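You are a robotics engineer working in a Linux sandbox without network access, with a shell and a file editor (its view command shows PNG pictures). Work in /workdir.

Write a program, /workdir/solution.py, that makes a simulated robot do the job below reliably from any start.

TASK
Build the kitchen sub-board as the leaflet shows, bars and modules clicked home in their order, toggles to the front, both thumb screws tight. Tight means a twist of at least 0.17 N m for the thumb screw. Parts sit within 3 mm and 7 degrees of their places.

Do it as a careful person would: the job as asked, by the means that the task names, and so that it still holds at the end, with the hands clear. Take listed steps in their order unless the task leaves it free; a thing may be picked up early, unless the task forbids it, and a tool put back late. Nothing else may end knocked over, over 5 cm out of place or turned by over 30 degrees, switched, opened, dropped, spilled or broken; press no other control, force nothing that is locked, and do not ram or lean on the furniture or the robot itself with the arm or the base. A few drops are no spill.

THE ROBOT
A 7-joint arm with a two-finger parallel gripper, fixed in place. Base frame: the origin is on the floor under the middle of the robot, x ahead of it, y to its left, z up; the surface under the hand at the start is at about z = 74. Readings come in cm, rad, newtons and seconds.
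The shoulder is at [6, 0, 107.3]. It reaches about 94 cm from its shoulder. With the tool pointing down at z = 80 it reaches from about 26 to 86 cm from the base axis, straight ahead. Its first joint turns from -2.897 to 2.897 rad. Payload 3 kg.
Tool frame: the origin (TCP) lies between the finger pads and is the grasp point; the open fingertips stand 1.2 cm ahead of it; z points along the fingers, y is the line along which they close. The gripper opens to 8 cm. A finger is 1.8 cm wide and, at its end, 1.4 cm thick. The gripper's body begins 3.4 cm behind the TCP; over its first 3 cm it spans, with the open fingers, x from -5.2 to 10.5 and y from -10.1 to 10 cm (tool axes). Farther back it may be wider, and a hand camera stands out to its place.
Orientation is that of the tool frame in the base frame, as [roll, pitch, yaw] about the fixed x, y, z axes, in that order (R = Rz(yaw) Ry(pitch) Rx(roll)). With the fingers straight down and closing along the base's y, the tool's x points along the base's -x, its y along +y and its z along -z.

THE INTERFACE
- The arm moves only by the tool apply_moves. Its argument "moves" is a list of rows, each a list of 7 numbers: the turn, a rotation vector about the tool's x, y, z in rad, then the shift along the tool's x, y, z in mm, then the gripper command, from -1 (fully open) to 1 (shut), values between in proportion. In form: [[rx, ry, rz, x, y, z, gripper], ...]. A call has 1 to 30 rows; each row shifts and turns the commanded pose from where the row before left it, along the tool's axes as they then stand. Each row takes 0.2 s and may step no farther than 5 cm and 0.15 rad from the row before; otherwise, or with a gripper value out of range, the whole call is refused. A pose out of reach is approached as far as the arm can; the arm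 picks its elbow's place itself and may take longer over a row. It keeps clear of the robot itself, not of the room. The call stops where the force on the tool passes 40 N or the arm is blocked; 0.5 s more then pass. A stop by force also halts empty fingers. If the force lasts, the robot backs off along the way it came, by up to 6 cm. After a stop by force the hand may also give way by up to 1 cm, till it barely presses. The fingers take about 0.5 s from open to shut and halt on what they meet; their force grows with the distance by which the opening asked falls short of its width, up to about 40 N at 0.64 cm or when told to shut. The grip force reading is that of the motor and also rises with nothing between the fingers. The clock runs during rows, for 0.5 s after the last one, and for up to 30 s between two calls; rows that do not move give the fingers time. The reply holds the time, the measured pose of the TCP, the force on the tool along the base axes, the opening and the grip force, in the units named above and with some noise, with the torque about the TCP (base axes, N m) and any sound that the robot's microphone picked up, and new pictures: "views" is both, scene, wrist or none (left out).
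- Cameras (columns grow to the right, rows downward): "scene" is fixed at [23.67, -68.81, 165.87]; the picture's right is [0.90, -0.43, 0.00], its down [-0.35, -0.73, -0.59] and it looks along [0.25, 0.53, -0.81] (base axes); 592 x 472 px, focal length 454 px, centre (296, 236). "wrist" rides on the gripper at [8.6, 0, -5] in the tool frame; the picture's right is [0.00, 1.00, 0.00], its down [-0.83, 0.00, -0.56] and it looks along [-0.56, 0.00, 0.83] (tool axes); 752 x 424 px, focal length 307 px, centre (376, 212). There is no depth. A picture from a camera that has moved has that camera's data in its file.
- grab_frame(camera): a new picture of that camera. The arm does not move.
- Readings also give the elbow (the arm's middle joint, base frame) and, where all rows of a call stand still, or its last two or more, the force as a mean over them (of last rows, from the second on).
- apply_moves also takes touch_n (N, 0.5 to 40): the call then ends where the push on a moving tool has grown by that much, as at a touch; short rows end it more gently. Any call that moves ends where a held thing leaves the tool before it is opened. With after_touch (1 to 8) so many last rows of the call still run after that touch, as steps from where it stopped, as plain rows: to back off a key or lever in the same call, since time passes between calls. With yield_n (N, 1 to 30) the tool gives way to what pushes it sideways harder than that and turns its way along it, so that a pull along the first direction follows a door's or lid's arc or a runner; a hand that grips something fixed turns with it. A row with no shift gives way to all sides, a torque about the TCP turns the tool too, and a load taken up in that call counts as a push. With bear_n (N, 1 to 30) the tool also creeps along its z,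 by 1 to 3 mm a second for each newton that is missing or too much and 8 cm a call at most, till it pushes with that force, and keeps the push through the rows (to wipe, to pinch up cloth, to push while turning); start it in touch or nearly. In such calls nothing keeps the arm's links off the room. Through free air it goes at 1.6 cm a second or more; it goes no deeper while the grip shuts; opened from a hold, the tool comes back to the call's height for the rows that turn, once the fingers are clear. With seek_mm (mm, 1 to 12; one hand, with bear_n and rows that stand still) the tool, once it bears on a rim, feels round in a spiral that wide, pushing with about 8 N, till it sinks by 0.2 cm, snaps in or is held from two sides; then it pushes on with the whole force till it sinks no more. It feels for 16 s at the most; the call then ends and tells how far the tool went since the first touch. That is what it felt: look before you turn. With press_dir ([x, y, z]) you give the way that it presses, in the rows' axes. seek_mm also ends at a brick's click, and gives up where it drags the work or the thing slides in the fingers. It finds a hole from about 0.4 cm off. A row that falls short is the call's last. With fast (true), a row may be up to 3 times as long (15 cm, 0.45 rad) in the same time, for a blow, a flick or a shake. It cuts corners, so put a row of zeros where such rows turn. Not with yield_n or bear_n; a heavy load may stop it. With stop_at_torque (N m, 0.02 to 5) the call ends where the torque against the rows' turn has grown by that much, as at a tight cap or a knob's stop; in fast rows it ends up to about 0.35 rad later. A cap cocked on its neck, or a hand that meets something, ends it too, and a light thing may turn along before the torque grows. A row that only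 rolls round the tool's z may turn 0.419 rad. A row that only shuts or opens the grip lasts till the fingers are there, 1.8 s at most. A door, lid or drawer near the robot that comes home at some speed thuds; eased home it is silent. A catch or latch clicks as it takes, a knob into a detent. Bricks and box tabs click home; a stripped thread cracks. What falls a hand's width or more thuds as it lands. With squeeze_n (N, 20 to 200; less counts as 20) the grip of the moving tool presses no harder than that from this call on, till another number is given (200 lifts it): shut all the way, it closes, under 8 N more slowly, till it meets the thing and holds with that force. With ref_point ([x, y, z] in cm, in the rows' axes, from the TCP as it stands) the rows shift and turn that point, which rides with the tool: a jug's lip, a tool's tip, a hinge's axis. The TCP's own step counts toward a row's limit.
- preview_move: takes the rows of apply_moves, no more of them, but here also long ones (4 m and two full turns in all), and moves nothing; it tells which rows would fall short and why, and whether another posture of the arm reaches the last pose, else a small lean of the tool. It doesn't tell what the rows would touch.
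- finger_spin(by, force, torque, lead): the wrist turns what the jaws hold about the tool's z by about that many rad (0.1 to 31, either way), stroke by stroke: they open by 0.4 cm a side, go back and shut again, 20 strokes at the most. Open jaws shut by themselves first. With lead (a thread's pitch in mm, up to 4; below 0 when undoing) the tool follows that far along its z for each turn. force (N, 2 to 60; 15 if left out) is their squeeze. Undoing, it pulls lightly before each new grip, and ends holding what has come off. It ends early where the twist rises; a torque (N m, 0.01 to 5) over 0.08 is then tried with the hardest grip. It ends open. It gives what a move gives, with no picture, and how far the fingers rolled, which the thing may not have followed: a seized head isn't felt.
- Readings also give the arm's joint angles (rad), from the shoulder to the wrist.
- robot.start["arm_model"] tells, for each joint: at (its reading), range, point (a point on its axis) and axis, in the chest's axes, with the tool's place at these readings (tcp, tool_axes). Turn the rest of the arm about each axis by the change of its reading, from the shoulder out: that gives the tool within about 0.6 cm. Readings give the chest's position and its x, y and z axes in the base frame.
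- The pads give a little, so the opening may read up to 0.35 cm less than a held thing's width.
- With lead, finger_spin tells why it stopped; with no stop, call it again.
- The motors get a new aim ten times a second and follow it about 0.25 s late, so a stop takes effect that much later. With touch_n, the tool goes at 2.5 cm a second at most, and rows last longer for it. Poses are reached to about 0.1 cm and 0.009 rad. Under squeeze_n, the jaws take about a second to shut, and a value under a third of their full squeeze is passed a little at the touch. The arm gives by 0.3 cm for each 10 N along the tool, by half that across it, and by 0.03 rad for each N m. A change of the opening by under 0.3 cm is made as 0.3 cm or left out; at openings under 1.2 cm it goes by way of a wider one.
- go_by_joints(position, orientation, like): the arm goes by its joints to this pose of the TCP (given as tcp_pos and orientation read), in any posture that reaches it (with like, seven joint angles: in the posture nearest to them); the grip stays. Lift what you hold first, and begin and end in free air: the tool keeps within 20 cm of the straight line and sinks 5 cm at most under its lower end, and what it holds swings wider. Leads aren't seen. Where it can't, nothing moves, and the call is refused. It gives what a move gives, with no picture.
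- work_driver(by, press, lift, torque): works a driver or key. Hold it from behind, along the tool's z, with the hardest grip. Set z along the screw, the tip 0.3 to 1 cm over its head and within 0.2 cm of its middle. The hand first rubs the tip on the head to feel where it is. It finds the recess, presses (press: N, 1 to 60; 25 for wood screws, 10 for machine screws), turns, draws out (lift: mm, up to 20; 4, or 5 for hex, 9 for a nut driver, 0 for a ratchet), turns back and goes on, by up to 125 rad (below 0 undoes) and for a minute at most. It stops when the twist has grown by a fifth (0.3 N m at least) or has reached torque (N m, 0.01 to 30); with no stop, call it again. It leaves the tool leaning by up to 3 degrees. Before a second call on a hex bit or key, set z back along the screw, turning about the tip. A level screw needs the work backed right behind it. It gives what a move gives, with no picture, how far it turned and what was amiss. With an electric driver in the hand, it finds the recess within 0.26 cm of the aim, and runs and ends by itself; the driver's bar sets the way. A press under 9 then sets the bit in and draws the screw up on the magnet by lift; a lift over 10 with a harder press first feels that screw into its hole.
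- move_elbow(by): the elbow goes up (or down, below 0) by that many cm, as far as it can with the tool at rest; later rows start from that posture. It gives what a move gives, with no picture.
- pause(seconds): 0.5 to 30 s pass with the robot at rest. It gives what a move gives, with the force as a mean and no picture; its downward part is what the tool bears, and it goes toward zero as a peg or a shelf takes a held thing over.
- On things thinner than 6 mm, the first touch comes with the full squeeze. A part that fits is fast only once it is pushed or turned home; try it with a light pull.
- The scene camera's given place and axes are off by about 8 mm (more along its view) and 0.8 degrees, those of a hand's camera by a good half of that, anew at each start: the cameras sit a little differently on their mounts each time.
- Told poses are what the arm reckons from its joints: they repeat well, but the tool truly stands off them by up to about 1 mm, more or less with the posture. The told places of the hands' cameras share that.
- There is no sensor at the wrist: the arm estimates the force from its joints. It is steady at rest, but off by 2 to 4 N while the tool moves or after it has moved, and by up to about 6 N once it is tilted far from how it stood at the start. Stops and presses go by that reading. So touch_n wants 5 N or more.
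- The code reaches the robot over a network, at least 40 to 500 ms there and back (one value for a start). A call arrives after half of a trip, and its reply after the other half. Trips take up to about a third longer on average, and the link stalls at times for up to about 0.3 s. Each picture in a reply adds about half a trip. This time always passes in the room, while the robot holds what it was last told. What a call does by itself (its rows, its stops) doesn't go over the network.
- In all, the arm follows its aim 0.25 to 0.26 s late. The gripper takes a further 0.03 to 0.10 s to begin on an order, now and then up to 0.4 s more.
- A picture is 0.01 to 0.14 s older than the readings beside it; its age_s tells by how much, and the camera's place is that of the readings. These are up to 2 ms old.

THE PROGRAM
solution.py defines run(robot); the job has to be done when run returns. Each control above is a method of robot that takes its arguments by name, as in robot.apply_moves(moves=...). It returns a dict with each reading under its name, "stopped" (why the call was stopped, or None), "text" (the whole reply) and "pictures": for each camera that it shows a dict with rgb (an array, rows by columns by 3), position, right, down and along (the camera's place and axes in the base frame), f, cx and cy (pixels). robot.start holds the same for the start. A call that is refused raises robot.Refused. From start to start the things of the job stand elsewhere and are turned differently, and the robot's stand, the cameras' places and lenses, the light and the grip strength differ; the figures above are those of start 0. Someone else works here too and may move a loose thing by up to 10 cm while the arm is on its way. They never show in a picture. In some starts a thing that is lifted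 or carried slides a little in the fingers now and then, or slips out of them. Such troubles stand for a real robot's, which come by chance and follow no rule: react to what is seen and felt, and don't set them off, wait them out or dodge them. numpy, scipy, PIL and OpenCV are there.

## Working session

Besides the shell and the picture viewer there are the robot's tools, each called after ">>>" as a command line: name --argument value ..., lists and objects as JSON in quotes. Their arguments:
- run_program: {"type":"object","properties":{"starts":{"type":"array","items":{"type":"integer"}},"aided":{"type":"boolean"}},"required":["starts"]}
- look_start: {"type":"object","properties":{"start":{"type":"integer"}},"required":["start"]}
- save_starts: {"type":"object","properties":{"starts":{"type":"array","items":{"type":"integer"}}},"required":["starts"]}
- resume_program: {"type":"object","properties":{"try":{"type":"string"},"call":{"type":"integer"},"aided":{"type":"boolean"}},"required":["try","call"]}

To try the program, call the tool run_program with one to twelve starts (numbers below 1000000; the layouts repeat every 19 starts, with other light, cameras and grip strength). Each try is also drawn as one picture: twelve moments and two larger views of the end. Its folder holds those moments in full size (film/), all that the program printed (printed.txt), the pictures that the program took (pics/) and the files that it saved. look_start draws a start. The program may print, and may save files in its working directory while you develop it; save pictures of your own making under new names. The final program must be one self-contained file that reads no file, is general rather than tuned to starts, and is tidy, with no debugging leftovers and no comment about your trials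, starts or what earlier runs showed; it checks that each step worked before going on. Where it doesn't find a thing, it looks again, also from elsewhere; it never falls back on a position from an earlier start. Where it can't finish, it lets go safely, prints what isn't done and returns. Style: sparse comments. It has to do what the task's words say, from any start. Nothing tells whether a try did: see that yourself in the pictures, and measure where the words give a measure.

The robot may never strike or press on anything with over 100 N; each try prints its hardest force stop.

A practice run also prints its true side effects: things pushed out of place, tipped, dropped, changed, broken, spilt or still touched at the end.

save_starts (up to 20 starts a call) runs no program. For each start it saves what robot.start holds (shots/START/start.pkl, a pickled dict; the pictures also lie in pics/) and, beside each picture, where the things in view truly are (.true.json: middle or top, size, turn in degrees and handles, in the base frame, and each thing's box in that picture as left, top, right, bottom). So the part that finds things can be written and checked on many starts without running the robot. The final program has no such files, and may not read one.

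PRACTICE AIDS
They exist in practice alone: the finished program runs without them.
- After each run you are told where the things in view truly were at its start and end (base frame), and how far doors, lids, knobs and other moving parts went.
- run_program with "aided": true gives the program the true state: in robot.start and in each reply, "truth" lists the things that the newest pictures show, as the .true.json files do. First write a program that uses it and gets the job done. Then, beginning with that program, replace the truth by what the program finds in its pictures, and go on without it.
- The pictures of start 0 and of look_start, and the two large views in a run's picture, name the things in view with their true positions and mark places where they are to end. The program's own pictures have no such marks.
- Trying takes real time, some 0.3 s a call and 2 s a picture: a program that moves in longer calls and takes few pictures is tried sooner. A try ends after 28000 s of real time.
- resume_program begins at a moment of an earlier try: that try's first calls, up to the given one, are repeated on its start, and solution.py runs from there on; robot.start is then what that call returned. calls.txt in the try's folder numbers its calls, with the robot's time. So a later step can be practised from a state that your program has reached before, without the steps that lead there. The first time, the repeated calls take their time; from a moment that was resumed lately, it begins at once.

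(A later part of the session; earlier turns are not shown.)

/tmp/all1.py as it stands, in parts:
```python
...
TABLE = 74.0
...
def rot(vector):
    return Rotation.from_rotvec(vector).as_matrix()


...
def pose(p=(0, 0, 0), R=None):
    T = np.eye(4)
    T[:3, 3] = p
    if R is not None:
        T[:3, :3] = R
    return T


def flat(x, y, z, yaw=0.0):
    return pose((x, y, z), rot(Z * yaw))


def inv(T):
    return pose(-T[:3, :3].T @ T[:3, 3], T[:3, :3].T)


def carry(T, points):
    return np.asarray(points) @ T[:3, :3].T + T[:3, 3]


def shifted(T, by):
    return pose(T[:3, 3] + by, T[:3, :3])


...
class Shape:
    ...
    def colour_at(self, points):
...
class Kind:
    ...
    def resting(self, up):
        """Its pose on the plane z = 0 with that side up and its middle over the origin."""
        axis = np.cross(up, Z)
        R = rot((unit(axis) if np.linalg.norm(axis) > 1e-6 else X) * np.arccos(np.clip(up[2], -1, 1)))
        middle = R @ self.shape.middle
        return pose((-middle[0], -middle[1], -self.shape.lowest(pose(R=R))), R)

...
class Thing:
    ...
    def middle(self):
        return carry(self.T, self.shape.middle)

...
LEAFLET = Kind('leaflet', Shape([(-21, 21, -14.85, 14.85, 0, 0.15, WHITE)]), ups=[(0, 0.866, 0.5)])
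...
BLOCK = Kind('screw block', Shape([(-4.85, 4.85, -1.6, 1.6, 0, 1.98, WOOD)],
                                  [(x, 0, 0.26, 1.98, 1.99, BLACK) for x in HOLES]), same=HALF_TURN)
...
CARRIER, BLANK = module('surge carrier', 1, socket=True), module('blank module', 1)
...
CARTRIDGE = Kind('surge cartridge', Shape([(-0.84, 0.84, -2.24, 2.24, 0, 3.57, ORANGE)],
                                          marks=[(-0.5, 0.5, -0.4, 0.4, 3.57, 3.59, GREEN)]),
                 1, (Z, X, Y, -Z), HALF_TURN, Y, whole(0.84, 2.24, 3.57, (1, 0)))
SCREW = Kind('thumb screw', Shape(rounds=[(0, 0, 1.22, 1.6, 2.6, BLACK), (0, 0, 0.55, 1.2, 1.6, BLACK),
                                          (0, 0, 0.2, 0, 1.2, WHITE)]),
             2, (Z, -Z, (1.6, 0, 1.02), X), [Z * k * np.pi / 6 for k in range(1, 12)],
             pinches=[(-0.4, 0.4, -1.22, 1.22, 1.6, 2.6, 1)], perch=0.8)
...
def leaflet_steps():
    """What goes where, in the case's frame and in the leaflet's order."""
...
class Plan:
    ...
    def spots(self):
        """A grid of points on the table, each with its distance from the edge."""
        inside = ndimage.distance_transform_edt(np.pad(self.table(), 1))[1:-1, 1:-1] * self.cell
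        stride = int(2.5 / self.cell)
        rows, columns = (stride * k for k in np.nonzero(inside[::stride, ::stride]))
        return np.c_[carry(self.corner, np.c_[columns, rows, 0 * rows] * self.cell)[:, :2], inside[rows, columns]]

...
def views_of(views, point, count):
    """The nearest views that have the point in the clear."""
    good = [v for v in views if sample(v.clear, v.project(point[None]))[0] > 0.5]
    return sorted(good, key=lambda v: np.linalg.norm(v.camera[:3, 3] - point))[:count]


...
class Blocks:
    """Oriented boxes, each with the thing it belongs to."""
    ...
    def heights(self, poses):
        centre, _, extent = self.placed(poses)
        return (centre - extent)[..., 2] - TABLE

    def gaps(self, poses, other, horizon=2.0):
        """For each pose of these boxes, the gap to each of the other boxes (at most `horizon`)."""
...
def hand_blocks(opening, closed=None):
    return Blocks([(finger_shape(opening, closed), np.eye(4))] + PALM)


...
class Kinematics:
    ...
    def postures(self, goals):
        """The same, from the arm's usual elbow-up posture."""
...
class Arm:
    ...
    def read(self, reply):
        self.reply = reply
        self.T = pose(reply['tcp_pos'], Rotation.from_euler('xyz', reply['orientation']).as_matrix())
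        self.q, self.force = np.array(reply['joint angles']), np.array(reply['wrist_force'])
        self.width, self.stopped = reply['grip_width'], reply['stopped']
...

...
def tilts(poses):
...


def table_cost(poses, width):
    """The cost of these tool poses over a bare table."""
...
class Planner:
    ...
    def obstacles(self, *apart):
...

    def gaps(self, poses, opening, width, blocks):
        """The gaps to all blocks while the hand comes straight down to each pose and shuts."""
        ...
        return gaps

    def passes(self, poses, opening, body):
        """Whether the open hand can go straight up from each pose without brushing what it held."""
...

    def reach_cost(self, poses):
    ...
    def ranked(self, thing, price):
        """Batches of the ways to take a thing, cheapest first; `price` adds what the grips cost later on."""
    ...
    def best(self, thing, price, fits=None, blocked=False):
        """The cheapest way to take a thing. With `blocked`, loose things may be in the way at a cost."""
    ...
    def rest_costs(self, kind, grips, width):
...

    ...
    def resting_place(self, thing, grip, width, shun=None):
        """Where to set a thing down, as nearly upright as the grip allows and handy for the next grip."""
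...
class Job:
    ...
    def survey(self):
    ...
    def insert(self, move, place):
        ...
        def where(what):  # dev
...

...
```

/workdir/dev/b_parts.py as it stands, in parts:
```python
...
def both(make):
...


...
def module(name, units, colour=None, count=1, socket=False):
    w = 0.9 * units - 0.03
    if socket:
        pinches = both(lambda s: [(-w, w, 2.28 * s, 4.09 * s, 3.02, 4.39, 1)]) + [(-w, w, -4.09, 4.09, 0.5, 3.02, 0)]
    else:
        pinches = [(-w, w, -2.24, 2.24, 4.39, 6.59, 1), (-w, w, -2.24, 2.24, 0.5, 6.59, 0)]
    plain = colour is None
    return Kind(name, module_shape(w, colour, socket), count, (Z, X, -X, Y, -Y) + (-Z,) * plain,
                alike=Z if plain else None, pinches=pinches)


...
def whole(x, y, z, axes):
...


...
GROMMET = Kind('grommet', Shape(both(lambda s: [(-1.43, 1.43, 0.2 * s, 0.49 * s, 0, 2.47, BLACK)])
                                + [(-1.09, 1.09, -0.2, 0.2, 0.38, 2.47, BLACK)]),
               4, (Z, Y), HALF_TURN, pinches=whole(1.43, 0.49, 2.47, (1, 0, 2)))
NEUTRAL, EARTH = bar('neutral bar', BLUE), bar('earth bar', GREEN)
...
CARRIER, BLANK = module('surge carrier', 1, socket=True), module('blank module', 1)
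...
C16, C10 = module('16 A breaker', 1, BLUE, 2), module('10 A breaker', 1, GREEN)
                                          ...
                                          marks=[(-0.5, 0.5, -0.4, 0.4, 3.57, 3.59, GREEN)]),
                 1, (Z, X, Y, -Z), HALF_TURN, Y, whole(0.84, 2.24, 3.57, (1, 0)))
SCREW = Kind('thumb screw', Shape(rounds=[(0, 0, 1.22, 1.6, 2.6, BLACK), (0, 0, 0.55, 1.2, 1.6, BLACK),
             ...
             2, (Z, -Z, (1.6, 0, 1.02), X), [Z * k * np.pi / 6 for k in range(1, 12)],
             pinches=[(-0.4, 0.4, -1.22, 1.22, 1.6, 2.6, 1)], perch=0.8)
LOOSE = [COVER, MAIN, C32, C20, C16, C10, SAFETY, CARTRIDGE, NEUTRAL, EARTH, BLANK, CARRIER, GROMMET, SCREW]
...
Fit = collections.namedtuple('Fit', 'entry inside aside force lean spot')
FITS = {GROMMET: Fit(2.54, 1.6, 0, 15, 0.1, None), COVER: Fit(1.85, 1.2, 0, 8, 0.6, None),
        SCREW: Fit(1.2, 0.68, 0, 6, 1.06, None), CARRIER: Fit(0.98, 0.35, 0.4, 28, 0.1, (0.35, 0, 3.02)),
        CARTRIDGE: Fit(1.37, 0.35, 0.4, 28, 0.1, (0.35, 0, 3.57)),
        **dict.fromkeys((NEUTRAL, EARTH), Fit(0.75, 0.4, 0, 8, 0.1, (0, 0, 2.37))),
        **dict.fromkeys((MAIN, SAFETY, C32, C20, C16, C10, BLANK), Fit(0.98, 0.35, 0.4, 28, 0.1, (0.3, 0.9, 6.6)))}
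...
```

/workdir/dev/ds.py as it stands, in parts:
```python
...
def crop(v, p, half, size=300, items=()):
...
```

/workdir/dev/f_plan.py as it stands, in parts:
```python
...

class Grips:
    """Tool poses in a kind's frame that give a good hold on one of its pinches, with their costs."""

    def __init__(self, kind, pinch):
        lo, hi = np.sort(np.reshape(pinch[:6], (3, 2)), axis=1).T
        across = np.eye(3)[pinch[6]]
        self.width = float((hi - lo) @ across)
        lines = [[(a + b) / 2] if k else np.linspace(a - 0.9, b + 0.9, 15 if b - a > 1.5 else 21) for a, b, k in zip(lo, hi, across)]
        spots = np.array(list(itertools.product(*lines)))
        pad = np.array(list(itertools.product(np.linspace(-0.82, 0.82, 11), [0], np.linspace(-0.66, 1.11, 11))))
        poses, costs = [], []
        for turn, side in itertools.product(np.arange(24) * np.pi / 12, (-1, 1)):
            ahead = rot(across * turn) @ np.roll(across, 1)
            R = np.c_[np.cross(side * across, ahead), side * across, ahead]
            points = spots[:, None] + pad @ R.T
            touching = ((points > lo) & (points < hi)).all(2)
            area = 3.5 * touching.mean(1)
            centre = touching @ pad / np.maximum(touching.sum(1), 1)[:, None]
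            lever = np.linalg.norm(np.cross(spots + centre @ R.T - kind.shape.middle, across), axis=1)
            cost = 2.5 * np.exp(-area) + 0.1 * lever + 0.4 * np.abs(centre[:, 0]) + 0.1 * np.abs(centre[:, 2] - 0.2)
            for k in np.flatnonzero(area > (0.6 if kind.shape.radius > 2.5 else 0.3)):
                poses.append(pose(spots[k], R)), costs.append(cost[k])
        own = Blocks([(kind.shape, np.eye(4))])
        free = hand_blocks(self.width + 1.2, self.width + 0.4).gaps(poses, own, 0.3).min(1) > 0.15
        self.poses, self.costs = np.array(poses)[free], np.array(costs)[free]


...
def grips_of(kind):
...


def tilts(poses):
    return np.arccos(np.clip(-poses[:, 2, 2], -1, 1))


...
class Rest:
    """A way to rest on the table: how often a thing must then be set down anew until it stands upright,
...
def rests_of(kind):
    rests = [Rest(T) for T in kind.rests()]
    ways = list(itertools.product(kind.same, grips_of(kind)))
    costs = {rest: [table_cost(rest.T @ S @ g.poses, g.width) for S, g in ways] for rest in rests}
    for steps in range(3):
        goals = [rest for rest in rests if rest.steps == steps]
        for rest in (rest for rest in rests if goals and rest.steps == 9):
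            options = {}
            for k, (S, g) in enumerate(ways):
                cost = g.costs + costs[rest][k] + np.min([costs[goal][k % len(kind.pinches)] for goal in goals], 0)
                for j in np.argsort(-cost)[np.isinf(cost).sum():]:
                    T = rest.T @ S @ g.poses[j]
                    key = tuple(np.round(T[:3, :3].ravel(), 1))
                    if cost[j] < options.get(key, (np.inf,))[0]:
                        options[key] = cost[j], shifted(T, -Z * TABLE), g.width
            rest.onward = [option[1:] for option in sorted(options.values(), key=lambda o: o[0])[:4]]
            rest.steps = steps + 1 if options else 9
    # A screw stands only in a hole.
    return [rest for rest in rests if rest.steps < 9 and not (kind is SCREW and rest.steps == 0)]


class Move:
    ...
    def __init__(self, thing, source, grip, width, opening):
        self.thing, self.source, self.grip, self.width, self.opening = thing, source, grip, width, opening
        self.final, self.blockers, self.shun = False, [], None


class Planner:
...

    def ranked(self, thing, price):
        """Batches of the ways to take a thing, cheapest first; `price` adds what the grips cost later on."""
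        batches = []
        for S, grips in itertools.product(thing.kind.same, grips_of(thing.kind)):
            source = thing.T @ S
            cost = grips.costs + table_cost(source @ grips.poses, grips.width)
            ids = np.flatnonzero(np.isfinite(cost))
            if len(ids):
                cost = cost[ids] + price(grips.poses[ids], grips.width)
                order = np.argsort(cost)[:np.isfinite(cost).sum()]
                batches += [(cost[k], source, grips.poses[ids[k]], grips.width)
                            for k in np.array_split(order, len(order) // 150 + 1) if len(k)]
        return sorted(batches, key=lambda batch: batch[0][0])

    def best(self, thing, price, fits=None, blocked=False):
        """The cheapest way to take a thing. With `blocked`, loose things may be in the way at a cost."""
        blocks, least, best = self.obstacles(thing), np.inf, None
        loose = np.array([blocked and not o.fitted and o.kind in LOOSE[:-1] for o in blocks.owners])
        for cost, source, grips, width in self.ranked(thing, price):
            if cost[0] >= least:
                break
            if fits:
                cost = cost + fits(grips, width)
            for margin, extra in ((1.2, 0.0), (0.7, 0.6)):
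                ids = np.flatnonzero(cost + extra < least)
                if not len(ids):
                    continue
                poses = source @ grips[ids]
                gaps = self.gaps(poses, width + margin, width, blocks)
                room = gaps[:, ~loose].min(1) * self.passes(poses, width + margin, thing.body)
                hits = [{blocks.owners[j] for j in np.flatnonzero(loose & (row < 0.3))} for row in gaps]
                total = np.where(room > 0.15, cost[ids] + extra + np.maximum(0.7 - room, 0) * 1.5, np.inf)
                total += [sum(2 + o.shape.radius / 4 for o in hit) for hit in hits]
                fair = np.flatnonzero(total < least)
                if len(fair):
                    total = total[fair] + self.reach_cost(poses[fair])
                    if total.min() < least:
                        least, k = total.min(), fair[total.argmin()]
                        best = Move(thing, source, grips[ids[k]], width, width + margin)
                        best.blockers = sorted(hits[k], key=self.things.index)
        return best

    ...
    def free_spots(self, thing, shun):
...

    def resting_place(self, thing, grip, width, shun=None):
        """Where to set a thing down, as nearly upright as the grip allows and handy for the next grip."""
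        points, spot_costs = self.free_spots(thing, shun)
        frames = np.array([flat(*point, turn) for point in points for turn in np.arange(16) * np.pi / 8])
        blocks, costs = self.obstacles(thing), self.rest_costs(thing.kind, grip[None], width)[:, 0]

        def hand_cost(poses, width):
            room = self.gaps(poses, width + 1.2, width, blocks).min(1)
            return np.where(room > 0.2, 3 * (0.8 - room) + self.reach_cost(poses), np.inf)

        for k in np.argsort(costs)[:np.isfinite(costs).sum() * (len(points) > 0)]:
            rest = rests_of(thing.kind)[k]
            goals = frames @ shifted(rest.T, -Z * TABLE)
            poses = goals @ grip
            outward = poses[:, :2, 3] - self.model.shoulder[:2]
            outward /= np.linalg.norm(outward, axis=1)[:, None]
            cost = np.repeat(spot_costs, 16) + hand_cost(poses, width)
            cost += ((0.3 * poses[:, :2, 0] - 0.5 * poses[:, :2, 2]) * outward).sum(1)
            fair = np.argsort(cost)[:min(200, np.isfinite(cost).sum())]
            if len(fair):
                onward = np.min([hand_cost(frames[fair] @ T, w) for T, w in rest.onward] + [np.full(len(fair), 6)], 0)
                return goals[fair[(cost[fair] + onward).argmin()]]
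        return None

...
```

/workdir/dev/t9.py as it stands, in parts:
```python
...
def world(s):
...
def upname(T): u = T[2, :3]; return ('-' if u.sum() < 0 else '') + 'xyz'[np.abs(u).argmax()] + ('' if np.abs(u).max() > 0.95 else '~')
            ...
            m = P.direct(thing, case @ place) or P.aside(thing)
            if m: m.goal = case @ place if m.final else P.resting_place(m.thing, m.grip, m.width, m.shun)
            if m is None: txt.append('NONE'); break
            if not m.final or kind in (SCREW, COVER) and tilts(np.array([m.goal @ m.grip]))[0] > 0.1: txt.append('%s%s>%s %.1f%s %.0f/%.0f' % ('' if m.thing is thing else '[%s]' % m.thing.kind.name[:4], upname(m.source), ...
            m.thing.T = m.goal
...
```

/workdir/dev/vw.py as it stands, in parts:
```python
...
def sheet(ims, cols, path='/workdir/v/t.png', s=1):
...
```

```bash
cd /workdir/dev; export OMP_NUM_THREADS=1 OPENBLAS_NUM_THREADS=1; cat > t10.py <<'E'
from t9 import *
for s, kind in ((3, BLANK), (4, CARTRIDGE), (12, SCREW)):
    P, case = world(s)
    for k, place in leaflet_steps():
        if k is kind: break
        t = [x for x in P.things if x.kind is k and not x.fitted][0]; t.T = case @ place; t.fitted = True
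    for thing in [x for x in P.things if x.kind is kind]:
        L = [x for x in P.things if x.kind is LEAFLET][0]
        print(s, thing.middle, upname(thing.T), 'in leaflet frame', carry(inv(L.T), thing.middle), 'r', np.linalg.norm(thing.middle[:2] - P.model.shoulder[:2]), 'case', carry(inv(case), thing.middle))
        price = lambda g, w: P.rest_costs(kind, g, w).min(0)
        n = [0, 0, 0, 0]
        for cost, source, grips, width in P.ranked(thing, price)[:40]:
            poses = source @ grips
            room = P.gaps(poses, width + 1.2, width, P.obstacles(thing)).min(1) * P.passes(poses, width + 1.2, thing.body)
            rc = P.reach_cost(poses); q, e = P.model.postures(poses)
            n = np.add(n, [len(poses), (room > 0.15).sum(), np.isfinite(rc).sum(), (e > 0.08).sum()])
        print(n, [(round(float(np.linalg.norm(o.middle - thing.middle)), 1), o.kind.name) for o in P.things if not o.fitted and np.linalg.norm(o.middle - thing.middle) < 15])
        m = P.best(thing, price); print(m and (m.width, tilts(np.array([m.source @ m.grip]))), m and P.resting_place(thing, m.grip, m.width))
E
python t10.py
```

```text
3 [30.64 76.4  74.8 ] x in leaflet frame [-30.91 -11.6   -4.99] r 80.27567086784674 case [-37.3   22.35   0.87]
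[167 104  63  63] [(0.0, 'blank module')]
None None
4 [45.75 71.98 74.88] x in leaflet frame [-27.92 -15.31   1.54] r 82.23478596669183 case [-23.54  19.76   0.84]
[472 194   0   0] [(14.1, '20 A breaker'), (14.3, '16 A breaker'), (15.0, '10 A breaker'), (0.0, 'surge cartridge')]
None None
12 [29.99 58.39 76.2 ] z in leaflet frame [-14.02 -25.89  22.45] r 63.117063864725 case [-20.15  -6.08   2.1 ]
[5276  860 3954 3954] [(0.0, 'thumb screw'), (4.6, 'thumb screw'), (3.0, 'screw block')]
(2.44, array([0.26])) [[ 0.38 -0.71 -0.6  17.08]
 [ 0.38  0.71 -0.6  65.35]
 [ 0.84  0.    0.54 74.17]
 [ 0.    0.    0.    1.  ]]
12 [25.63 58.84 74.96] x~ in leaflet frame [-17.53 -28.27  24.11] r 62.02346236547615 case [-23.56  -8.85   0.87]
[1284    0 1071 1071] [(4.6, 'thumb screw'), (0.0, 'thumb screw'), (3.3, 'screw block')]
None None
```

```bash
cd /workdir/dev; export OMP_NUM_THREADS=1 OPENBLAS_NUM_THREADS=1; cat > /tmp/q.py <<'E'
import sys; sys.path.insert(0, '/workdir/dev')
from t9 import *
ims = []
for s in (12, 15, 18, 8):
    P, case = world(s); d = survey(s)
    sc = [x for x in P.things if x.kind is SCREW]; B = [x for x in P.things if x.kind is BLOCK]
    for t in sc:
        if B: print(s, (inv(B[0].T) @ t.T)[:3, 2:].T.ravel())
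    t = min(sc, key=lambda t: t.middle[2])
    for v in views_of(d['views'], t.middle, 3): ims.append(crop(v, t.middle, 8, 330))
sheet(ims, 3)
E
python /tmp/q.py
```

```text
12 [-0.    0.    1.    2.74 -0.01  0.9 ]
12 [ 0.76  0.37  0.54 -1.16 -3.77  0.26]
15 [-0.   -0.   -1.   -1.82 -5.78  2.54]
15 [0.   0.   1.   2.95 0.03 0.73]
8 [ 0.    0.    1.   -4.33 10.57 -0.04]
8 [-0.   -0.    1.    2.79 -0.11  0.76]
```

View /workdir/v/t.png

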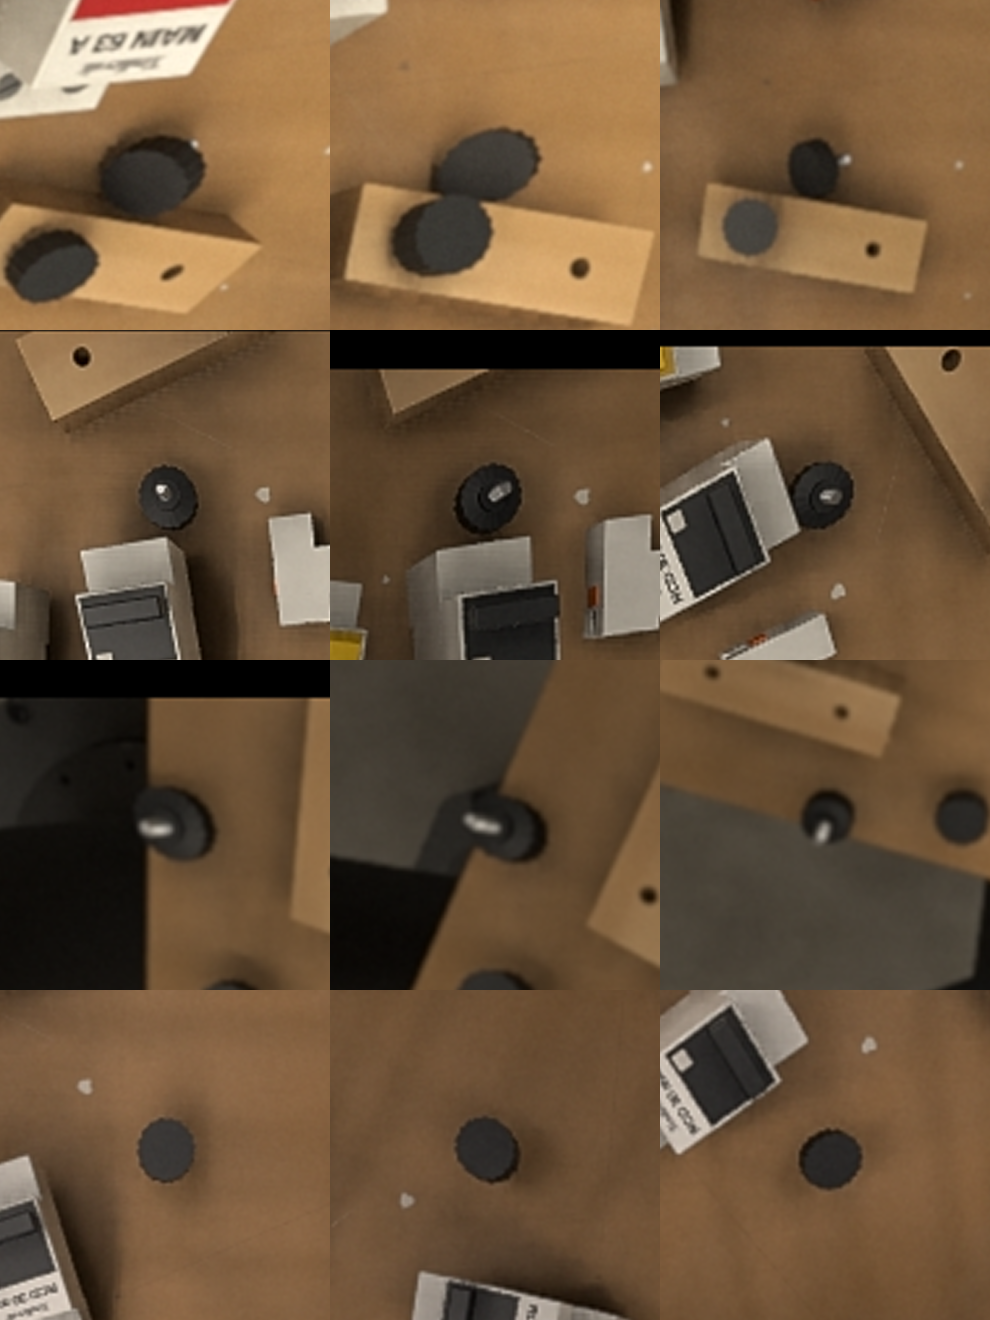

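```bash
cd /workdir/dev; export OMP_NUM_THREADS=1 OPENBLAS_NUM_THREADS=1; python - <<'E'
import re
s = open('b_parts.py').read()
s = s.replace("""        pinches = both(lambda s: [(-w, w, 2.28 * s, 4.09 * s, 3.02, 4.39, 1)]) + [(-w, w, -4.09, 4.09, 0.5, 3.02, 0)]
""", """        pinches = both(lambda s: [(-w, w, 2.28 * s, 4.09 * s, 3.02, 4.39, 1)])
        pinches += [(-w, w, -4.09, 4.09, 0.5, 3.02, axis) for axis in (0, 2)]
""")
s = s.replace("""[(-w, w, -2.24, 2.24, 4.39, 6.59, 1), (-w, w, -2.24, 2.24, 0.5, 6.59, 0)]""", """[(-w, w, -2.24, 2.24, 4.39, 6.59, 1)] + [(-w, w, -2.24, 2.24, 0.5, 6.59, axis) for axis in (0, 2)]""")
s = s.replace("whole(0.84, 2.24, 3.57, (1, 0)))", "whole(0.84, 2.24, 3.57, (1, 0, 2)))")
s = s.replace("pinches=[(-0.4, 0.4, -1.22, 1.22, 1.6, 2.6, 1)], perch", "pinches=[(-0.3, 0.3, -1.22, 1.22, 1.6, 2.6, 1), (-0.1, 0.1, -0.2, 0.2, 0, 1.2, 1)], perch")
open('b_parts.py', 'w').write(s)
s = open('f_plan.py').read()
old = s[s.index("        pad = np.array(list(itertools.product(np.linspace(-0.82"):s.index("        own = Blocks([(kind.shape, np.eye(4))])")]
new = """        pad = np.array(list(itertools.product(np.linspace(-0.84, 0.84, 17), [0], np.linspace(-0.68, 1.13, 17))))
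        face = np.prod(hi - lo) / self.width
        poses, costs = [], []
        for quarter, turn, side in itertools.product(range(4), (0, 15, 30, 35, 45, 55, 60, 75), (-1, 1)):
            ahead = rot(across * np.radians(90 * quarter + turn)) @ np.roll(across, 1)
            R = np.c_[np.cross(side * across, ahead), side * across, ahead]
            points = spots[:, None] + pad @ R.T
            touching = ((points > lo) & (points < hi)).all(2)
            area = 3.5 * touching.mean(1)
            centre = touching @ pad / np.maximum(touching.sum(1), 1)[:, None]
            lever = np.linalg.norm(np.cross(spots + centre @ R.T - kind.shape.middle, across), axis=1)
            cost = 2.5 * np.exp(-area / min(1, face / 2)) + 0.1 * lever
            cost += 0.4 * np.abs(centre[:, 0]) + 0.1 * np.abs(centre[:, 2] - 0.2) + 0.1 * (turn % 15 > 0)
            for k in np.flatnonzero(area > min(0.6 if kind.shape.radius > 2.5 else 0.35, 0.35 * face)):
                poses.append(pose(spots[k], R)), costs.append(cost[k])
"""
s = s.replace(old, new)
open('f_plan.py', 'w').write(s)
E
cat > /tmp/q.py <<'E'
import sys; sys.path.insert(0, '/workdir/dev')
from t9 import *
for kind in (GROMMET, SCREW, C10, CARRIER, CARTRIDGE, NEUTRAL, BLANK):
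    t = time.time(); print(kind.name, [len(g.poses) for g in grips_of(kind)], [(upname(r.T), r.steps, [(round(w, 1), round(np.degrees(tilts(T[None])[0]))) for T, w in r.onward[:2]]) for r in rests_of(kind)], '%.1f' % (time.time() - t))
print(sorted({t['name'] for t in survey(12)['truth']}))
E
python /tmp/q.py & python t9.py 3 4 12 15 18; wait
```

```text
grommet [8912, 11480, 11744] [('z', 0, [])] 1.0
thumb screw [15392, 1972] [('-z', 2, [(0.4, 60), (0.4, 60)]), ('x~', 1, [(2.4, 27), (2.4, 27)]), ('x', 1, [(2.4, 30), (2.4, 35)])] 1.5
10 A breaker [2036, 3468, 208] [('z', 0, []), ('x', 1, [(4.5, 30), (4.5, 45)]), ('-x', 1, [(4.5, 30), (4.5, 45)]), ('y', 1, [(1.7, 45), (1.7, 45)]), ('-y', 1, [(1.7, 45), (1.7, 45)])] 0.8
surge carrier [972, 972, 4584, 420] [('z', 0, []), ('x', 1, [(1.8, 45), (1.8, 30)]), ('-x', 1, [(1.8, 45), (1.8, 30)]), ('y', 1, [(1.7, 45), (1.7, 60)]), ('-y', 1, [(1.7, 45), (1.7, 60)]), ('-z', 2, [(1.7, 30), (1.7, 30)])] 1.3
surge cartridge [7236, 6428, 6920] [('z', 0, []), ('x', 1, [(4.5, 30), (4.5, 35)]), ('y', 1, [(1.7, 60), (1.7, 55)]), ('-z', 2, [(1.7, 30), (1.7, 30)])] 0.7
neutral bar [5766, 40, 7752] [('z', 0, []), ('y', 2, [(2.4, 30), (2.4, 30)]), ('x', 1, [(1.4, 60), (1.4, 45)]), ('-z', 2, [(1.4, 45), (1.4, 45)])] 0.9
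blank module [2036, 3584, 644] [('z', 0, []), ('x', 1, [(4.5, 30), (4.5, 45)]), ('-x', 1, [(4.5, 30), (4.5, 45)]), ('y', 1, [(1.7, 45), (1.7, 45)]), ('-y', 1, [(1.7, 45), (1.7, 45)]), ('-z', 2, [(1.7, 30), (1.7, 30)])] 0.8
['blank module', 'board cover', 'cable grommet', 'main switch module', 'safety switch module', 'sixteen amp breaker', 'surge arrester carrier', 'surge cartridge', 'ten amp breaker', 'thirty-two amp breaker', 'twenty amp breaker']
3 eabar: y>x 2.4 30/60, x>z 1.4 60/30 | satch: x>z 4.5 30/60 | suier: x>x 2.5 0/0, x>z 1.8 45/45 | sudge: x>x 4.5 0/0, x>z 4.5 30/60 | blule: NONE 19s
4 nebar: -y>x 2.4 30/60, x>z 1.4 60/30 | suier: x>x 2.5 0/0, x>z 1.8 45/45 | sudge: x>x 3.6 15/15, x>z 4.5 30/60 | blule: z>z 1.7 15/15 6s
12 nebar: y>x 2.4 30/60, x>z 1.4 60/30 | suier: x>x 2.5 15/15, x>z 1.8 45/45 | sudge: x>z 4.5 30/60 | 32ker: z>z 1.7 30/30 | 16ker: z>z 1.7 15/15 | 16ker: z>z 1.7 30/30 | blule: z>z 1.7 15/15 | cover: z>F 5.9 15/15 | threw: NONE 8s
15 suier: x>z 1.8 45/45 | sudge: x>x 4.5 15/15, x>z 4.5 30/60 | blule: x>x 6.1 0/0, x>z 4.5 30/60 | threw: -z>x 0.4 60/30, x>F 2.4 30/60 8s
18 suier: x>x 2.5 30/30, x>z 1.8 45/45 | sudge: -x>z 4.5 30/60 | blule: x>x 6.1 0/0, x>z 4.5 45/45 | threw: -z>x 0.4 60/30, x>F 2.4 30/60 6s
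```

```bash
cd /workdir/dev; export OMP_NUM_THREADS=1 OPENBLAS_NUM_THREADS=1; python - <<'E'
s = open('f_plan.py').read()
s = s.replace("lines = [[(a + b) / 2] if k else np.linspace(a - 0.9, b + 0.9, 15 if b - a > 1.5 else 21) for a, b, k in zip(lo, hi, across)]",
 "lines = [[(a + b) / 2] if k else np.linspace(a - 0.9, b + 0.9, 15 if b - a > 1.5 and kind is not GROMMET else 21)\n                 for a, b, k in zip(lo, hi, across)]")
open('f_plan.py', 'w').write(s)
E
cat > t10.py <<'E'
from t9 import *
print([(upname(r.T), r.steps, [(round(w, 1), round(np.degrees(tilts(T[None])[0]))) for T, w in r.onward[:2]]) for r in rests_of(GROMMET)])
for s, kind in ((3, BLANK), (12, SCREW)):
    P, case = world(s)
    for k, place in leaflet_steps():
        if k is kind: break
        t = [x for x in P.things if x.kind is k and not x.fitted][0]; t.T = case @ place; t.fitted = True
    thing = min([x for x in P.things if x.kind is kind], key=lambda t: t.middle[2])
    print(thing.T, P.model.limits.T)
    price = lambda g, w: P.rest_costs(kind, g, w).min(0); out = {}
    B = P.obstacles(thing)
    for cost, source, grips, width in P.ranked(thing, price):
        poses = source @ grips
        gaps = P.gaps(poses, width + 0.7, width, B); room = gaps.min(1); ok = P.passes(poses, width + 0.7, thing.body)
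        rc = P.reach_cost(poses); q, e = P.model.postures(poses)
        for T, r, o, c, ee, g, qq in zip(poses, room, ok, rc, e, gaps, q):
            key = (round(width, 1), tuple(np.round(T[:3, 2], 1)), tuple(np.round(T[:3, 0], 1)))
            out[key] = max(out.get(key, (-9,)), (round(r - (1 - o), 2), round(ee, 2), c, B.owners[g.argmin()].kind.name, qq.round(1).tolist() if s == 3 else 0))
    for k, v in sorted(out.items(), key=lambda kv: -kv[1][0])[:14 if s == 3 else 5]: print(np.array(k[0]), np.array(k[1]), np.array(k[2]), *v)
E
python t10.py
```

```text
[('z', 0, [])]
[[ 0.    0.98  0.18 30.04]
 [ 0.   -0.18  0.98 73.16]
 [ 1.   -0.   -0.   74.8 ]
 [ 0.    0.    0.    1.  ]] [[-2.86 -1.73 -2.86  0.1  -2.86 -0.58 -3.65]
 [ 2.86  1.73  2.86  3.04  2.86  3.12  2.08]]
4.5 [-0.1 -0.5 -0.9] [ 0.2  0.9 -0.5] 0.8 -1.0 inf case [1.3, 1.5, -0.0, 0.5, -0.0, 1.8, -3.3]
4.5 [-0.1 -0.7 -0.7] [-0.1 -0.7  0.7] 0.8 -1.0 inf case [1.3, 1.5, -0.1, 0.5, -0.0, 2.0, -0.1]
4.5 [-0.1 -0.6 -0.8] [-0.1 -0.8  0.6] 0.8 -1.0 inf case [1.3, 1.5, -0.0, 0.5, -0.0, 1.9, -0.1]
4.5 [-0.1 -0.5 -0.9] [-0.2 -0.9  0.5] 0.8 -1.0 inf case [1.3, 1.5, -0.0, 0.5, -0.0, 1.8, -0.1]
4.5 [-0.1 -0.6 -0.8] [ 0.1  0.8 -0.6] 0.8 -1.0 inf case [1.3, 1.5, -0.0, 0.5, -0.0, 1.9, -3.3]
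4.5 [-0.1 -0.8 -0.6] [-0.1 -0.6  0.8] 0.8 -1.0 inf case [1.3, 1.5, -0.1, 0.5, -0.0, 2.1, -0.1]
4.5 [-0. -0. -1.] [ 0.2  1.  -0. ] 0.8 -1.0 inf leaflet [1.3, 1.5, -0.0, 0.5, 0.0, 1.3, -3.3]
4.5 [-0. -0. -1.] [-0.2 -1.   0. ] 0.8 -1.0 inf case [1.3, 1.5, -0.0, 0.5, 0.0, 1.2, -0.1]
4.5 [-0.  -0.3 -1. ] [-0.2 -0.9  0.3] 0.8 -1.0 inf case [1.3, 1.5, -0.0, 0.5, -0.0, 1.5, -0.1]
4.5 [-0.  -0.3 -1. ] [ 0.2  0.9 -0.3] 0.8 -1.0 inf case [1.3, 1.5, -0.0, 0.5, -0.0, 1.5, -3.3]
6.1 [-0. -0. -1.] [-1.   0.2  0. ] 0.8 -1.0 inf case [1.3, 1.5, -0.0, 0.5, 0.0, 1.2, 1.4]
6.1 [ 0.3 -0.  -1. ] [-1.   0.2 -0.3] 0.8 -1.0 inf case [1.3, 1.5, -0.0, 0.5, -0.2, 1.2, 1.6]
6.1 [ 0.3 -0.  -1. ] [ 1.  -0.2  0.3] 0.8 -1.0 inf case [1.3, 1.5, -0.0, 0.5, -0.2, 1.2, -1.6]
6.1 [-0.3  0.  -1. ] [-0.9  0.2  0.3] 0.8 -1.0 inf case [1.2, 1.5, 0.1, 0.5, 0.2, 1.3, 1.3]
[[-0.47 -0.47  0.74 24.66]
 [ 0.25 -0.88 -0.4  59.36]
 [ 0.84 -0.    0.54 74.26]
 [ 0.    0.    0.    1.  ]] [[-2.86 -1.73 -2.86  0.1  -2.86 -0.58 -3.65]
 [ 2.86  1.73  2.86  3.04  2.86  3.12  2.08]]
2.4 [ 0. -0. -1.] [-0.9  0.5 -0. ] -0.57 0.43 0.0 screw block 0
2.4 [ 0. -0. -1.] [ 0.9 -0.5  0. ] -0.57 1.04 0.0 screw block 0
2.4 [-0.2  0.1 -1. ] [-0.9  0.5  0.2] -0.65 0.71 0.0 screw block 0
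2.4 [ 0.3 -0.1 -1. ] [ 0.8 -0.4  0.3] -0.67 1.01 0.0 screw block 0
2.4 [ 0.3 -0.1 -1. ] [-0.8  0.4 -0.3] -0.67 -1.0 inf screw block 0
```

```bash
cd /workdir/dev; export OMP_NUM_THREADS=1 OPENBLAS_NUM_THREADS=1; sed -i 's/(round(r - (1 - o), 2), round(ee, 2), c,/(ee > 0, round(r - (1 - o), 2), round(ee, 2), c,/; s/key=lambda kv: -kv\[1\]\[0\])/key=lambda kv: kv[1][:2], reverse=True)/' t10.py; python t10.py | head -22; python - <<'E'
from t9 import *
gs = grips_of(GROMMET)[1]; A, B = [shifted(GROMMET.resting(u), Z * TABLE) for u in (Y, Z)]
for S in GROMMET.same:
    a, b = table_cost(A @ S @ gs.poses, gs.width), table_cost(B @ gs.poses, gs.width)
    print(np.isfinite(a).sum(), np.isfinite(b).sum(), np.isfinite(a + b).sum())
    k = np.isfinite(a); print(np.unique(np.degrees(tilts((A @ S @ gs.poses)[k])).round(), return_counts=True))
E
```

```text
[('z', 0, [])]
[[ 0.    0.98  0.18 30.04]
 [ 0.   -0.18  0.98 73.16]
 [ 1.   -0.   -0.   74.8 ]
 [ 0.    0.    0.    1.  ]] [[-2.86 -1.73 -2.86  0.1  -2.86 -0.58 -3.65]
 [ 2.86  1.73  2.86  3.04  2.86  3.12  2.08]]
4.5 [ 0.   0.3 -1. ] [0.2 1.  0.3] True -0.32 0.19 0.3117692348760699 leaflet [1.3, 1.4, 0.0, 0.7, 0.0, 0.8, -3.3]
4.5 [ 0.   0.3 -1. ] [-0.2 -1.  -0.3] True -0.4 0.2 0.3070043925449355 leaflet [1.3, 1.4, 0.0, 0.7, 0.0, 0.8, -0.2]
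4.5 [ 0.1  0.5 -0.9] [0.2 0.9 0.5] True -1.57 0.23 0.23093931335912 leaflet [1.2, 1.2, 0.0, 1.1, 0.1, 0.3, -3.4]
4.5 [ 0.1  0.5 -0.9] [-0.2 -0.9 -0.5] True -1.58 0.51 0.0 leaflet [1.2, 1.2, 0.0, 1.1, 0.1, 0.3, -0.3]
4.5 [ 0.1  0.6 -0.8] [0.1 0.8 0.6] True -1.85 0.16 0.38046838761372714 leaflet [1.2, 1.2, 0.1, 1.2, 0.2, 0.2, -3.5]
4.5 [ 0.1  0.6 -0.8] [-0.1 -0.8 -0.6] True -2.09 0.54 0.0 leaflet [1.2, 1.2, 0.1, 1.2, 0.2, 0.1, -0.4]
4.5 [ 0.1  0.7 -0.7] [0.1 0.7 0.7] True -2.38 0.12 0.4576154751151902 leaflet [1.1, 1.2, 0.2, 1.3, 0.1, -0.1, -3.5]
4.5 [ 0.1  0.8 -0.6] [0.1 0.6 0.8] True -2.83 0.22 0.25823054754282193 leaflet [1.1, 1.3, 0.3, 1.3, -0.2, -0.4, -3.3]
4.5 [-0.1 -0.5 -0.9] [ 0.2  0.9 -0.5] False 0.8 -1.0 inf case [1.3, 1.5, -0.0, 0.5, -0.0, 1.8, -3.3]
4.5 [-0.1 -0.7 -0.7] [-0.1 -0.7  0.7] False 0.8 -1.0 inf case [1.3, 1.5, -0.1, 0.5, -0.0, 2.0, -0.1]
4.5 [-0.1 -0.6 -0.8] [-0.1 -0.8  0.6] False 0.8 -1.0 inf case [1.3, 1.5, -0.0, 0.5, -0.0, 1.9, -0.1]
4.5 [-0.1 -0.5 -0.9] [-0.2 -0.9  0.5] False 0.8 -1.0 inf case [1.3, 1.5, -0.0, 0.5, -0.0, 1.8, -0.1]
4.5 [-0.1 -0.6 -0.8] [ 0.1  0.8 -0.6] False 0.8 -1.0 inf case [1.3, 1.5, -0.0, 0.5, -0.0, 1.9, -3.3]
4.5 [-0.1 -0.8 -0.6] [-0.1 -0.6  0.8] False 0.8 -1.0 inf case [1.3, 1.5, -0.1, 0.5, -0.0, 2.1, -0.1]
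[[-0.47 -0.47  0.74 24.66]
 [ 0.25 -0.88 -0.4  59.36]
412 2000 0
(array([ 0., 15., 30., 35., 45.]), array([138, 140,  76,  36,  22]))
412 2000 0
(array([ 0., 15., 30., 35., 45.]), array([138, 140,  76,  36,  22]))
```

```bash
cd /workdir/dev; export OMP_NUM_THREADS=1 OPENBLAS_NUM_THREADS=1; python - <<'E'
s = open('f_plan.py').read()
head = s[:s.index('class Grips:')]
tail = s[s.index('def tilts(poses):'):]
mid = '''DOWN = rot(X * np.pi)
Grips = collections.namedtuple('Grips', 'poses costs width')


def clear_grips(shape, poses, costs, width):
    """Of these tool poses in a shape's frame, those at which only the pads will touch it."""
    free = hand_blocks(width + 1.2, width + 0.4).gaps(poses, Blocks([(shape, np.eye(4))]), 0.3).min(1) > 0.15
    return Grips(np.array(poses)[free], np.array(costs)[free], width)


def pinch_grips(shape, pinch):
    """The tool poses that lay both pads flat on a pinch."""
    lo, hi = np.sort(np.reshape(pinch[:6], (3, 2)), axis=1).T
    across, small = np.eye(3)[pinch[6]], shape.radius < 2.5
    width = float((hi - lo) @ across)
    face = np.prod(hi - lo) / width
    spots = np.array(list(itertools.product(*[
        [(a + b) / 2] if k else np.linspace(a - 0.9, b + 0.9, 21 if small or b - a < 1.5 else 15)
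        for a, b, k in zip(lo, hi, across)])))
    pad = np.array(list(itertools.product(np.linspace(-0.84, 0.84, 17), [0], np.linspace(-0.68, 1.13, 17))))
    poses, costs = [], []
    for quarter, turn, side in itertools.product(range(4), (0, 15, 30, 35, 45, 55, 60, 75), (-1, 1)):
        ahead = rot(across * np.radians(90 * quarter + turn)) @ np.roll(across, 1)
        R = np.c_[np.cross(side * across, ahead), side * across, ahead]
        points = spots[:, None] + pad @ R.T
        touching = ((points > lo) & (points < hi)).all(2)
        area = 3.5 * touching.mean(1)
        centre = touching @ pad / np.maximum(touching.sum(1), 1)[:, None]
        lever = np.linalg.norm(np.cross(spots + centre @ R.T - shape.middle, across), axis=1)
        cost = 2.5 * np.exp(-area / min(1, face / 2)) + 0.1 * lever + 0.1 * (turn % 15 > 0)
        cost += 0.4 * np.abs(centre[:, 0]) + 0.1 * np.abs(centre[:, 2] - 0.2)
        for k in np.flatnonzero(area > min(0.25 if small else 0.6, 0.35 * face)):
            poses.append(pose(spots[k], R)), costs.append(cost[k])
    return clear_grips(shape, poses, costs, width)


@functools.lru_cache(None)
def grips_of(kind):
    return [pinch_grips(kind.shape, pinch) for pinch in kind.pinches]


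def rough_grips(thing):
    """Holds with level jaws across any part of a thing that does not taper; it may turn as they shut."""
    shape, n, cell = thing.shape, int(thing.shape.radius / 0.37) + 5, 0.37
    points = np.mgrid[tuple(slice(a + 0.02, b, 0.17) for a, b in zip(shape.low, shape.high))].reshape(3, -1).T
    points = points[shape.colour_at(points) >= 0] - shape.middle
    found = collections.defaultdict(list)
    for turn, lean in itertools.product(np.arange(24) * np.pi / 12, (-0.6, -0.3, 0, 0.3, 0.6)):
        R = thing.T[:3, :3].T @ rot(Z * turn) @ rot(Y * lean) @ DOWN
        x, y, z = (points @ R).T
        sides = np.full((2, 2 * n + 1, 2 * n + 1), -99.0)
        for side, sign in zip(sides, (1, -1)):
            np.maximum.at(side, tuple(np.round(np.array([x, z - 0.25]) / cell).astype(int) + n), sign * y)
        cover = ndimage.uniform_filter((sides[0] > -99) * 1.0, 5)
        sides = ndimage.maximum_filter(sides, (1, 5, 5))
        width = sides.sum(0) + 0.1
        taper = width - ndimage.minimum_filter(width, 3)
        for i, j in np.argwhere((cover > 0.3) & (width > 0.7) & (width < 6.5) & (taper < 0.35)):
            spot = np.array([(i - n) * cell, (sides[0, i, j] - sides[1, i, j]) / 2, (j - n) * cell])
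            cost = 2 * (1 - cover[i, j]) + 3 * taper[i, j] + 0.2 * abs(spot[0]) + 2 * (1 - np.abs(R[:, 1]).max())
            found[np.ceil(width[i, j] / 0.3) * 0.3].append((pose(shape.middle + R @ spot, R), cost))
    return [clear_grips(shape, *zip(*options), width) for width, options in found.items()]


'''
s = head.rstrip() + '\n' + mid + tail
s = s.replace("""    costs = {rest: [table_cost(rest.T @ S @ g.poses, g.width) for S, g in ways] for rest in rests}
""", """    costs = {rest: [table_cost(rest.T @ S @ g.poses, g.width) for S, g in ways] for rest in rests}
    if kind is SCREW:
        for rest in (rest for rest in rests if rest.steps == 0):
            costs[rest] = [np.where(tilts(g.poses) < FITS[kind].lean, 3 * tilts(g.poses), np.inf) if g.width > 1
                           else g.costs + np.inf for g in grips_of(kind)]
""")
s = s.replace("""        self.final, self.blockers, self.shun = False, [], None""", """        self.final, self.rough, self.blockers, self.shun = False, False, [], None""")
s = s.replace("""    def ranked(self, thing, price):""", """    def ranked(self, thing, price, rough):""")
s = s.replace("""        for S, grips in itertools.product(thing.kind.same, grips_of(thing.kind)):
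            source = thing.T @ S""", """        ways = ([np.eye(4)], rough_grips(thing)) if rough else (thing.kind.same, grips_of(thing.kind))
        for S, grips in itertools.product(*ways):
            source = thing.T @ S""")
s = s.replace("def best(self, thing, price, fits=None, blocked=False):", "def best(self, thing, price, fits=None, blocked=False, rough=False):")
s = s.replace("in self.ranked(thing, price):", "in self.ranked(thing, price, rough):")
s = s.replace("best.blockers = sorted(hits[k], key=self.things.index)", "best.blockers, best.rough = sorted(hits[k], key=self.things.index), rough")
old = s[s.index("    def resting_place("):]
new = '''    def resting_place(self, move, hold):
        """Where to set a thing down, as nearly upright as the hold allows and handy for the next grip."""
        thing, grip = move.thing, inv(hold)
        points, spot_costs = self.free_spots(thing, move.shun)
        if not len(points):
            return None
        frames = np.array([flat(*point, turn) for point in points for turn in np.arange(16) * np.pi / 8])
        blocks, costs = self.obstacles(thing), self.rest_costs(thing.kind, grip[None], move.width)[:, 0]
        rests = [] if move.rough else [rests_of(thing.kind)[k] for k in np.argsort(costs)[:np.isfinite(costs).sum()]]
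        as_it_was = thing.kind.resting(move.source[2, :3])
        room = hand_blocks(move.opening).heights(shifted(as_it_was, Z * TABLE) @ grip).min()

        def hand_cost(poses, width):
            room = self.gaps(poses, width + 1.2, width, blocks).min(1)
            return np.where(room > 0.2, 3 * (0.8 - room) + self.reach_cost(poses), np.inf)

        for rest in rests + [Rest(shifted(as_it_was, Z * max(0, 0.15 - room)))]:
            goals = frames @ shifted(rest.T, -Z * TABLE)
            poses = goals @ grip
            outward = poses[:, :2, 3] - self.model.shoulder[:2]
            outward /= np.linalg.norm(outward, axis=1)[:, None]
            cost = np.repeat(spot_costs, 16) + hand_cost(poses, move.width)
            cost += ((0.3 * poses[:, :2, 0] - 0.5 * poses[:, :2, 2]) * outward).sum(1)
            fair = np.argsort(cost)[:min(200, np.isfinite(cost).sum())]
            if len(fair):
                onward = np.min([hand_cost(frames[fair] @ T, w) for T, w in rest.onward] + [np.full(len(fair), 6)], 0)
                return goals[fair[(cost[fair] + onward).argmin()]]
        return None

    def aside(self, thing):
        """A move that takes a thing to set it down elsewhere, or first whatever is in the way of that."""
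        def price(grips, width):
            return self.rest_costs(thing.kind, grips, width).min(0)

        shun = None
        for _ in range(4):
            move = (self.best(thing, price) or self.best(thing, price, blocked=True)
                    or self.best(thing, lambda *_: 0, blocked=True, rough=True))
            if not move:
                break
            if not move.blockers:
                move.shun = shun
                return move if self.resting_place(move, inv(move.grip)) is not None else None
            shun, thing = thing.middle, move.blockers[0]
        return None
'''
s = s.replace(old, new)
open('f_plan.py', 'w').write(s)
s = open('b_parts.py').read()
s = s.replace("SCREW: Fit(1.2, 0.68, 0, 6, 1.06, None)", "SCREW: Fit(1.2, 0.68, 0, 6, 0.63, None)")
open('b_parts.py', 'w').write(s)
s = open('t9.py').read()
s = s.replace("P.resting_place(m.thing, m.grip, m.width, m.shun)", "P.resting_place(m, inv(m.grip))").replace("'' if m.opening - m.width > 1 else '!'", "('' if m.opening - m.width > 1 else '!') + 'R' * m.rough")
open('t9.py', 'w').write(s)
E
python /tmp/q.py | head -2 & python t9.py 3 12 15 18; wait
```

```text
grommet [19548, 18432, 18888] [('z', 0, [])] 1.8
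thumb screw [15392, 1972] [('-z', 2, [(0.4, 60), (0.4, 60)]), ('x~', 1, [(2.4, 42), (2.4, 27)]), ('x', 1, [(2.4, 55)])] 1.6
3 eabar: y>x 2.4 30/60, x>z 1.4 60/30 | satch: x>z 4.5 30/60 | suier: x>x 2.5 0/0, x>z 1.8 45/45 | sudge: x>x 4.5 0/0, x>z 4.5 30/60 | blule: x>x 6.6R 34/34, x>z 4.5 45/45 20s
12 nebar: y>x 2.4 30/60, x>z 1.4 60/30 | suier: x>x 2.5 15/15, x>z 1.8 45/45 | sudge: x>z 4.5 30/60 | 32ker: z>z 1.7 30/30 | 16ker: z>z 1.7 15/15 | 16ker: z>z 1.7 30/30 | blule: z>z 1.7 15/15 | cover: z>F 5.9 15/15 | threw: x~>x~ 2.4R 17/17, x~>F 2.4 43/15 8s
15 suier: x>z 1.8 45/45 | sudge: x>x 4.5 15/15, x>z 4.5 30/60 | blule: x>x 6.1 0/0, x>z 4.5 30/60 | threw: -z>x 0.4 60/30, x>F 2.4 55/35 7s
18 suier: x>x 2.5 30/30, x>z 1.8 45/45 | sudge: -x>z 4.5 30/60 | blule: x>x 6.1 0/0, x>z 4.5 45/45 | threw: -z>x 0.4 60/30, x>F 2.4 55/35 5s
```

```bash
cd /workdir/dev; export OMP_NUM_THREADS=1 OPENBLAS_NUM_THREADS=1; python - <<'E'
from t9 import *
gs = grips_of(GROMMET)[1]; A, B = [shifted(GROMMET.resting(u), Z * TABLE) for u in (Y, Z)]
a = table_cost(A @ gs.poses, gs.width)
for ang in (30, 35, 45):
  k = np.flatnonzero(np.isfinite(a) & (np.abs(np.degrees(tilts(A @ gs.poses)) - ang) < 1))
  H = hand_blocks(gs.width + 1.2).heights(B @ gs.poses[k]); room = np.minimum(H[:, :6].min(1), H[:, 6:].min(1) - 0.3)
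  for j in np.argsort(-room)[:3]: print(ang, gs.poses[k[j]][:3, 3], gs.poses[k[j]][:3, 2], gs.poses[k[j]][:3, 0], room[j], H[j].argmin(), hand_blocks(4).heights(A @ gs.poses[k[j]]).round(2))
E
```

```text
30 [0.   1.25 2.52] [ 0.   -0.87 -0.5 ] [ 0.   -0.5   0.87] -0.13733209967907384 8 [[ 0.25  1.89  2.77  0.25  1.89  2.77  3.54  4.64  5.46  3.2   8.97 13.    0.95]]
30 [0.   1.25 2.3 ] [ 0.   -0.87 -0.5 ] [ 0.   -0.5   0.87] -0.3508320996790843 8 [[ 0.25  1.89  2.77  0.25  1.89  2.77  3.54  4.64  5.46  3.2   8.97 13.    0.95]]
30 [0.   1.39 2.3 ] [ 0.   -0.87 -0.5 ] [ 0.   -0.5   0.87] -0.3508320996790843 8 [[ 0.39  2.03  2.91  0.39  2.03  2.91  3.67  4.78  5.6   3.34  9.11 13.14  1.09]]
35 [0.   1.25 2.52] [ 0.   -0.82 -0.57] [ 0.    0.57 -0.82] -2.7577553296362423 12 [[ 0.24  1.78  2.61  0.24  1.78  2.61  3.21  4.17  2.28  8.34  8.11 11.86 10.5 ]]
35 [0.   1.25 2.3 ] [ 0.   -0.82 -0.57] [ 0.    0.57 -0.82] -2.9712553296362527 12 [[ 0.24  1.78  2.61  0.24  1.78  2.61  3.21  4.17  2.28  8.34  8.11 11.86 10.5 ]]
35 [0.   1.39 2.3 ] [ 0.   -0.82 -0.57] [ 0.    0.57 -0.82] -2.9712553296362527 12 [[ 0.38  1.92  2.75  0.38  1.92  2.75  3.35  4.3   2.42  8.47  8.25 12.   10.64]]
45 [0.   1.25 2.52] [ 0.   -0.71 -0.71] [ 0.    0.71 -0.71] -1.1541840562200776 12 [[ 0.26  1.56  2.27  0.26  1.56  2.27  2.52  3.16  1.1   7.96  6.27  9.38 10.75]]
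45 [0.   1.25 2.3 ] [ 0.   -0.71 -0.71] [ 0.    0.71 -0.71] -1.367684056220088 12 [[ 0.26  1.56  2.27  0.26  1.56  2.27  2.52  3.16  1.1   7.96  6.27  9.38 10.75]]
45 [0.   1.39 2.3 ] [ 0.   -0.71 -0.71] [ 0.    0.71 -0.71] -1.367684056220088 12 [[ 0.4   1.7   2.41  0.4   1.7   2.41  2.66  3.29  1.24  8.1   6.41  9.52 10.88]]
```

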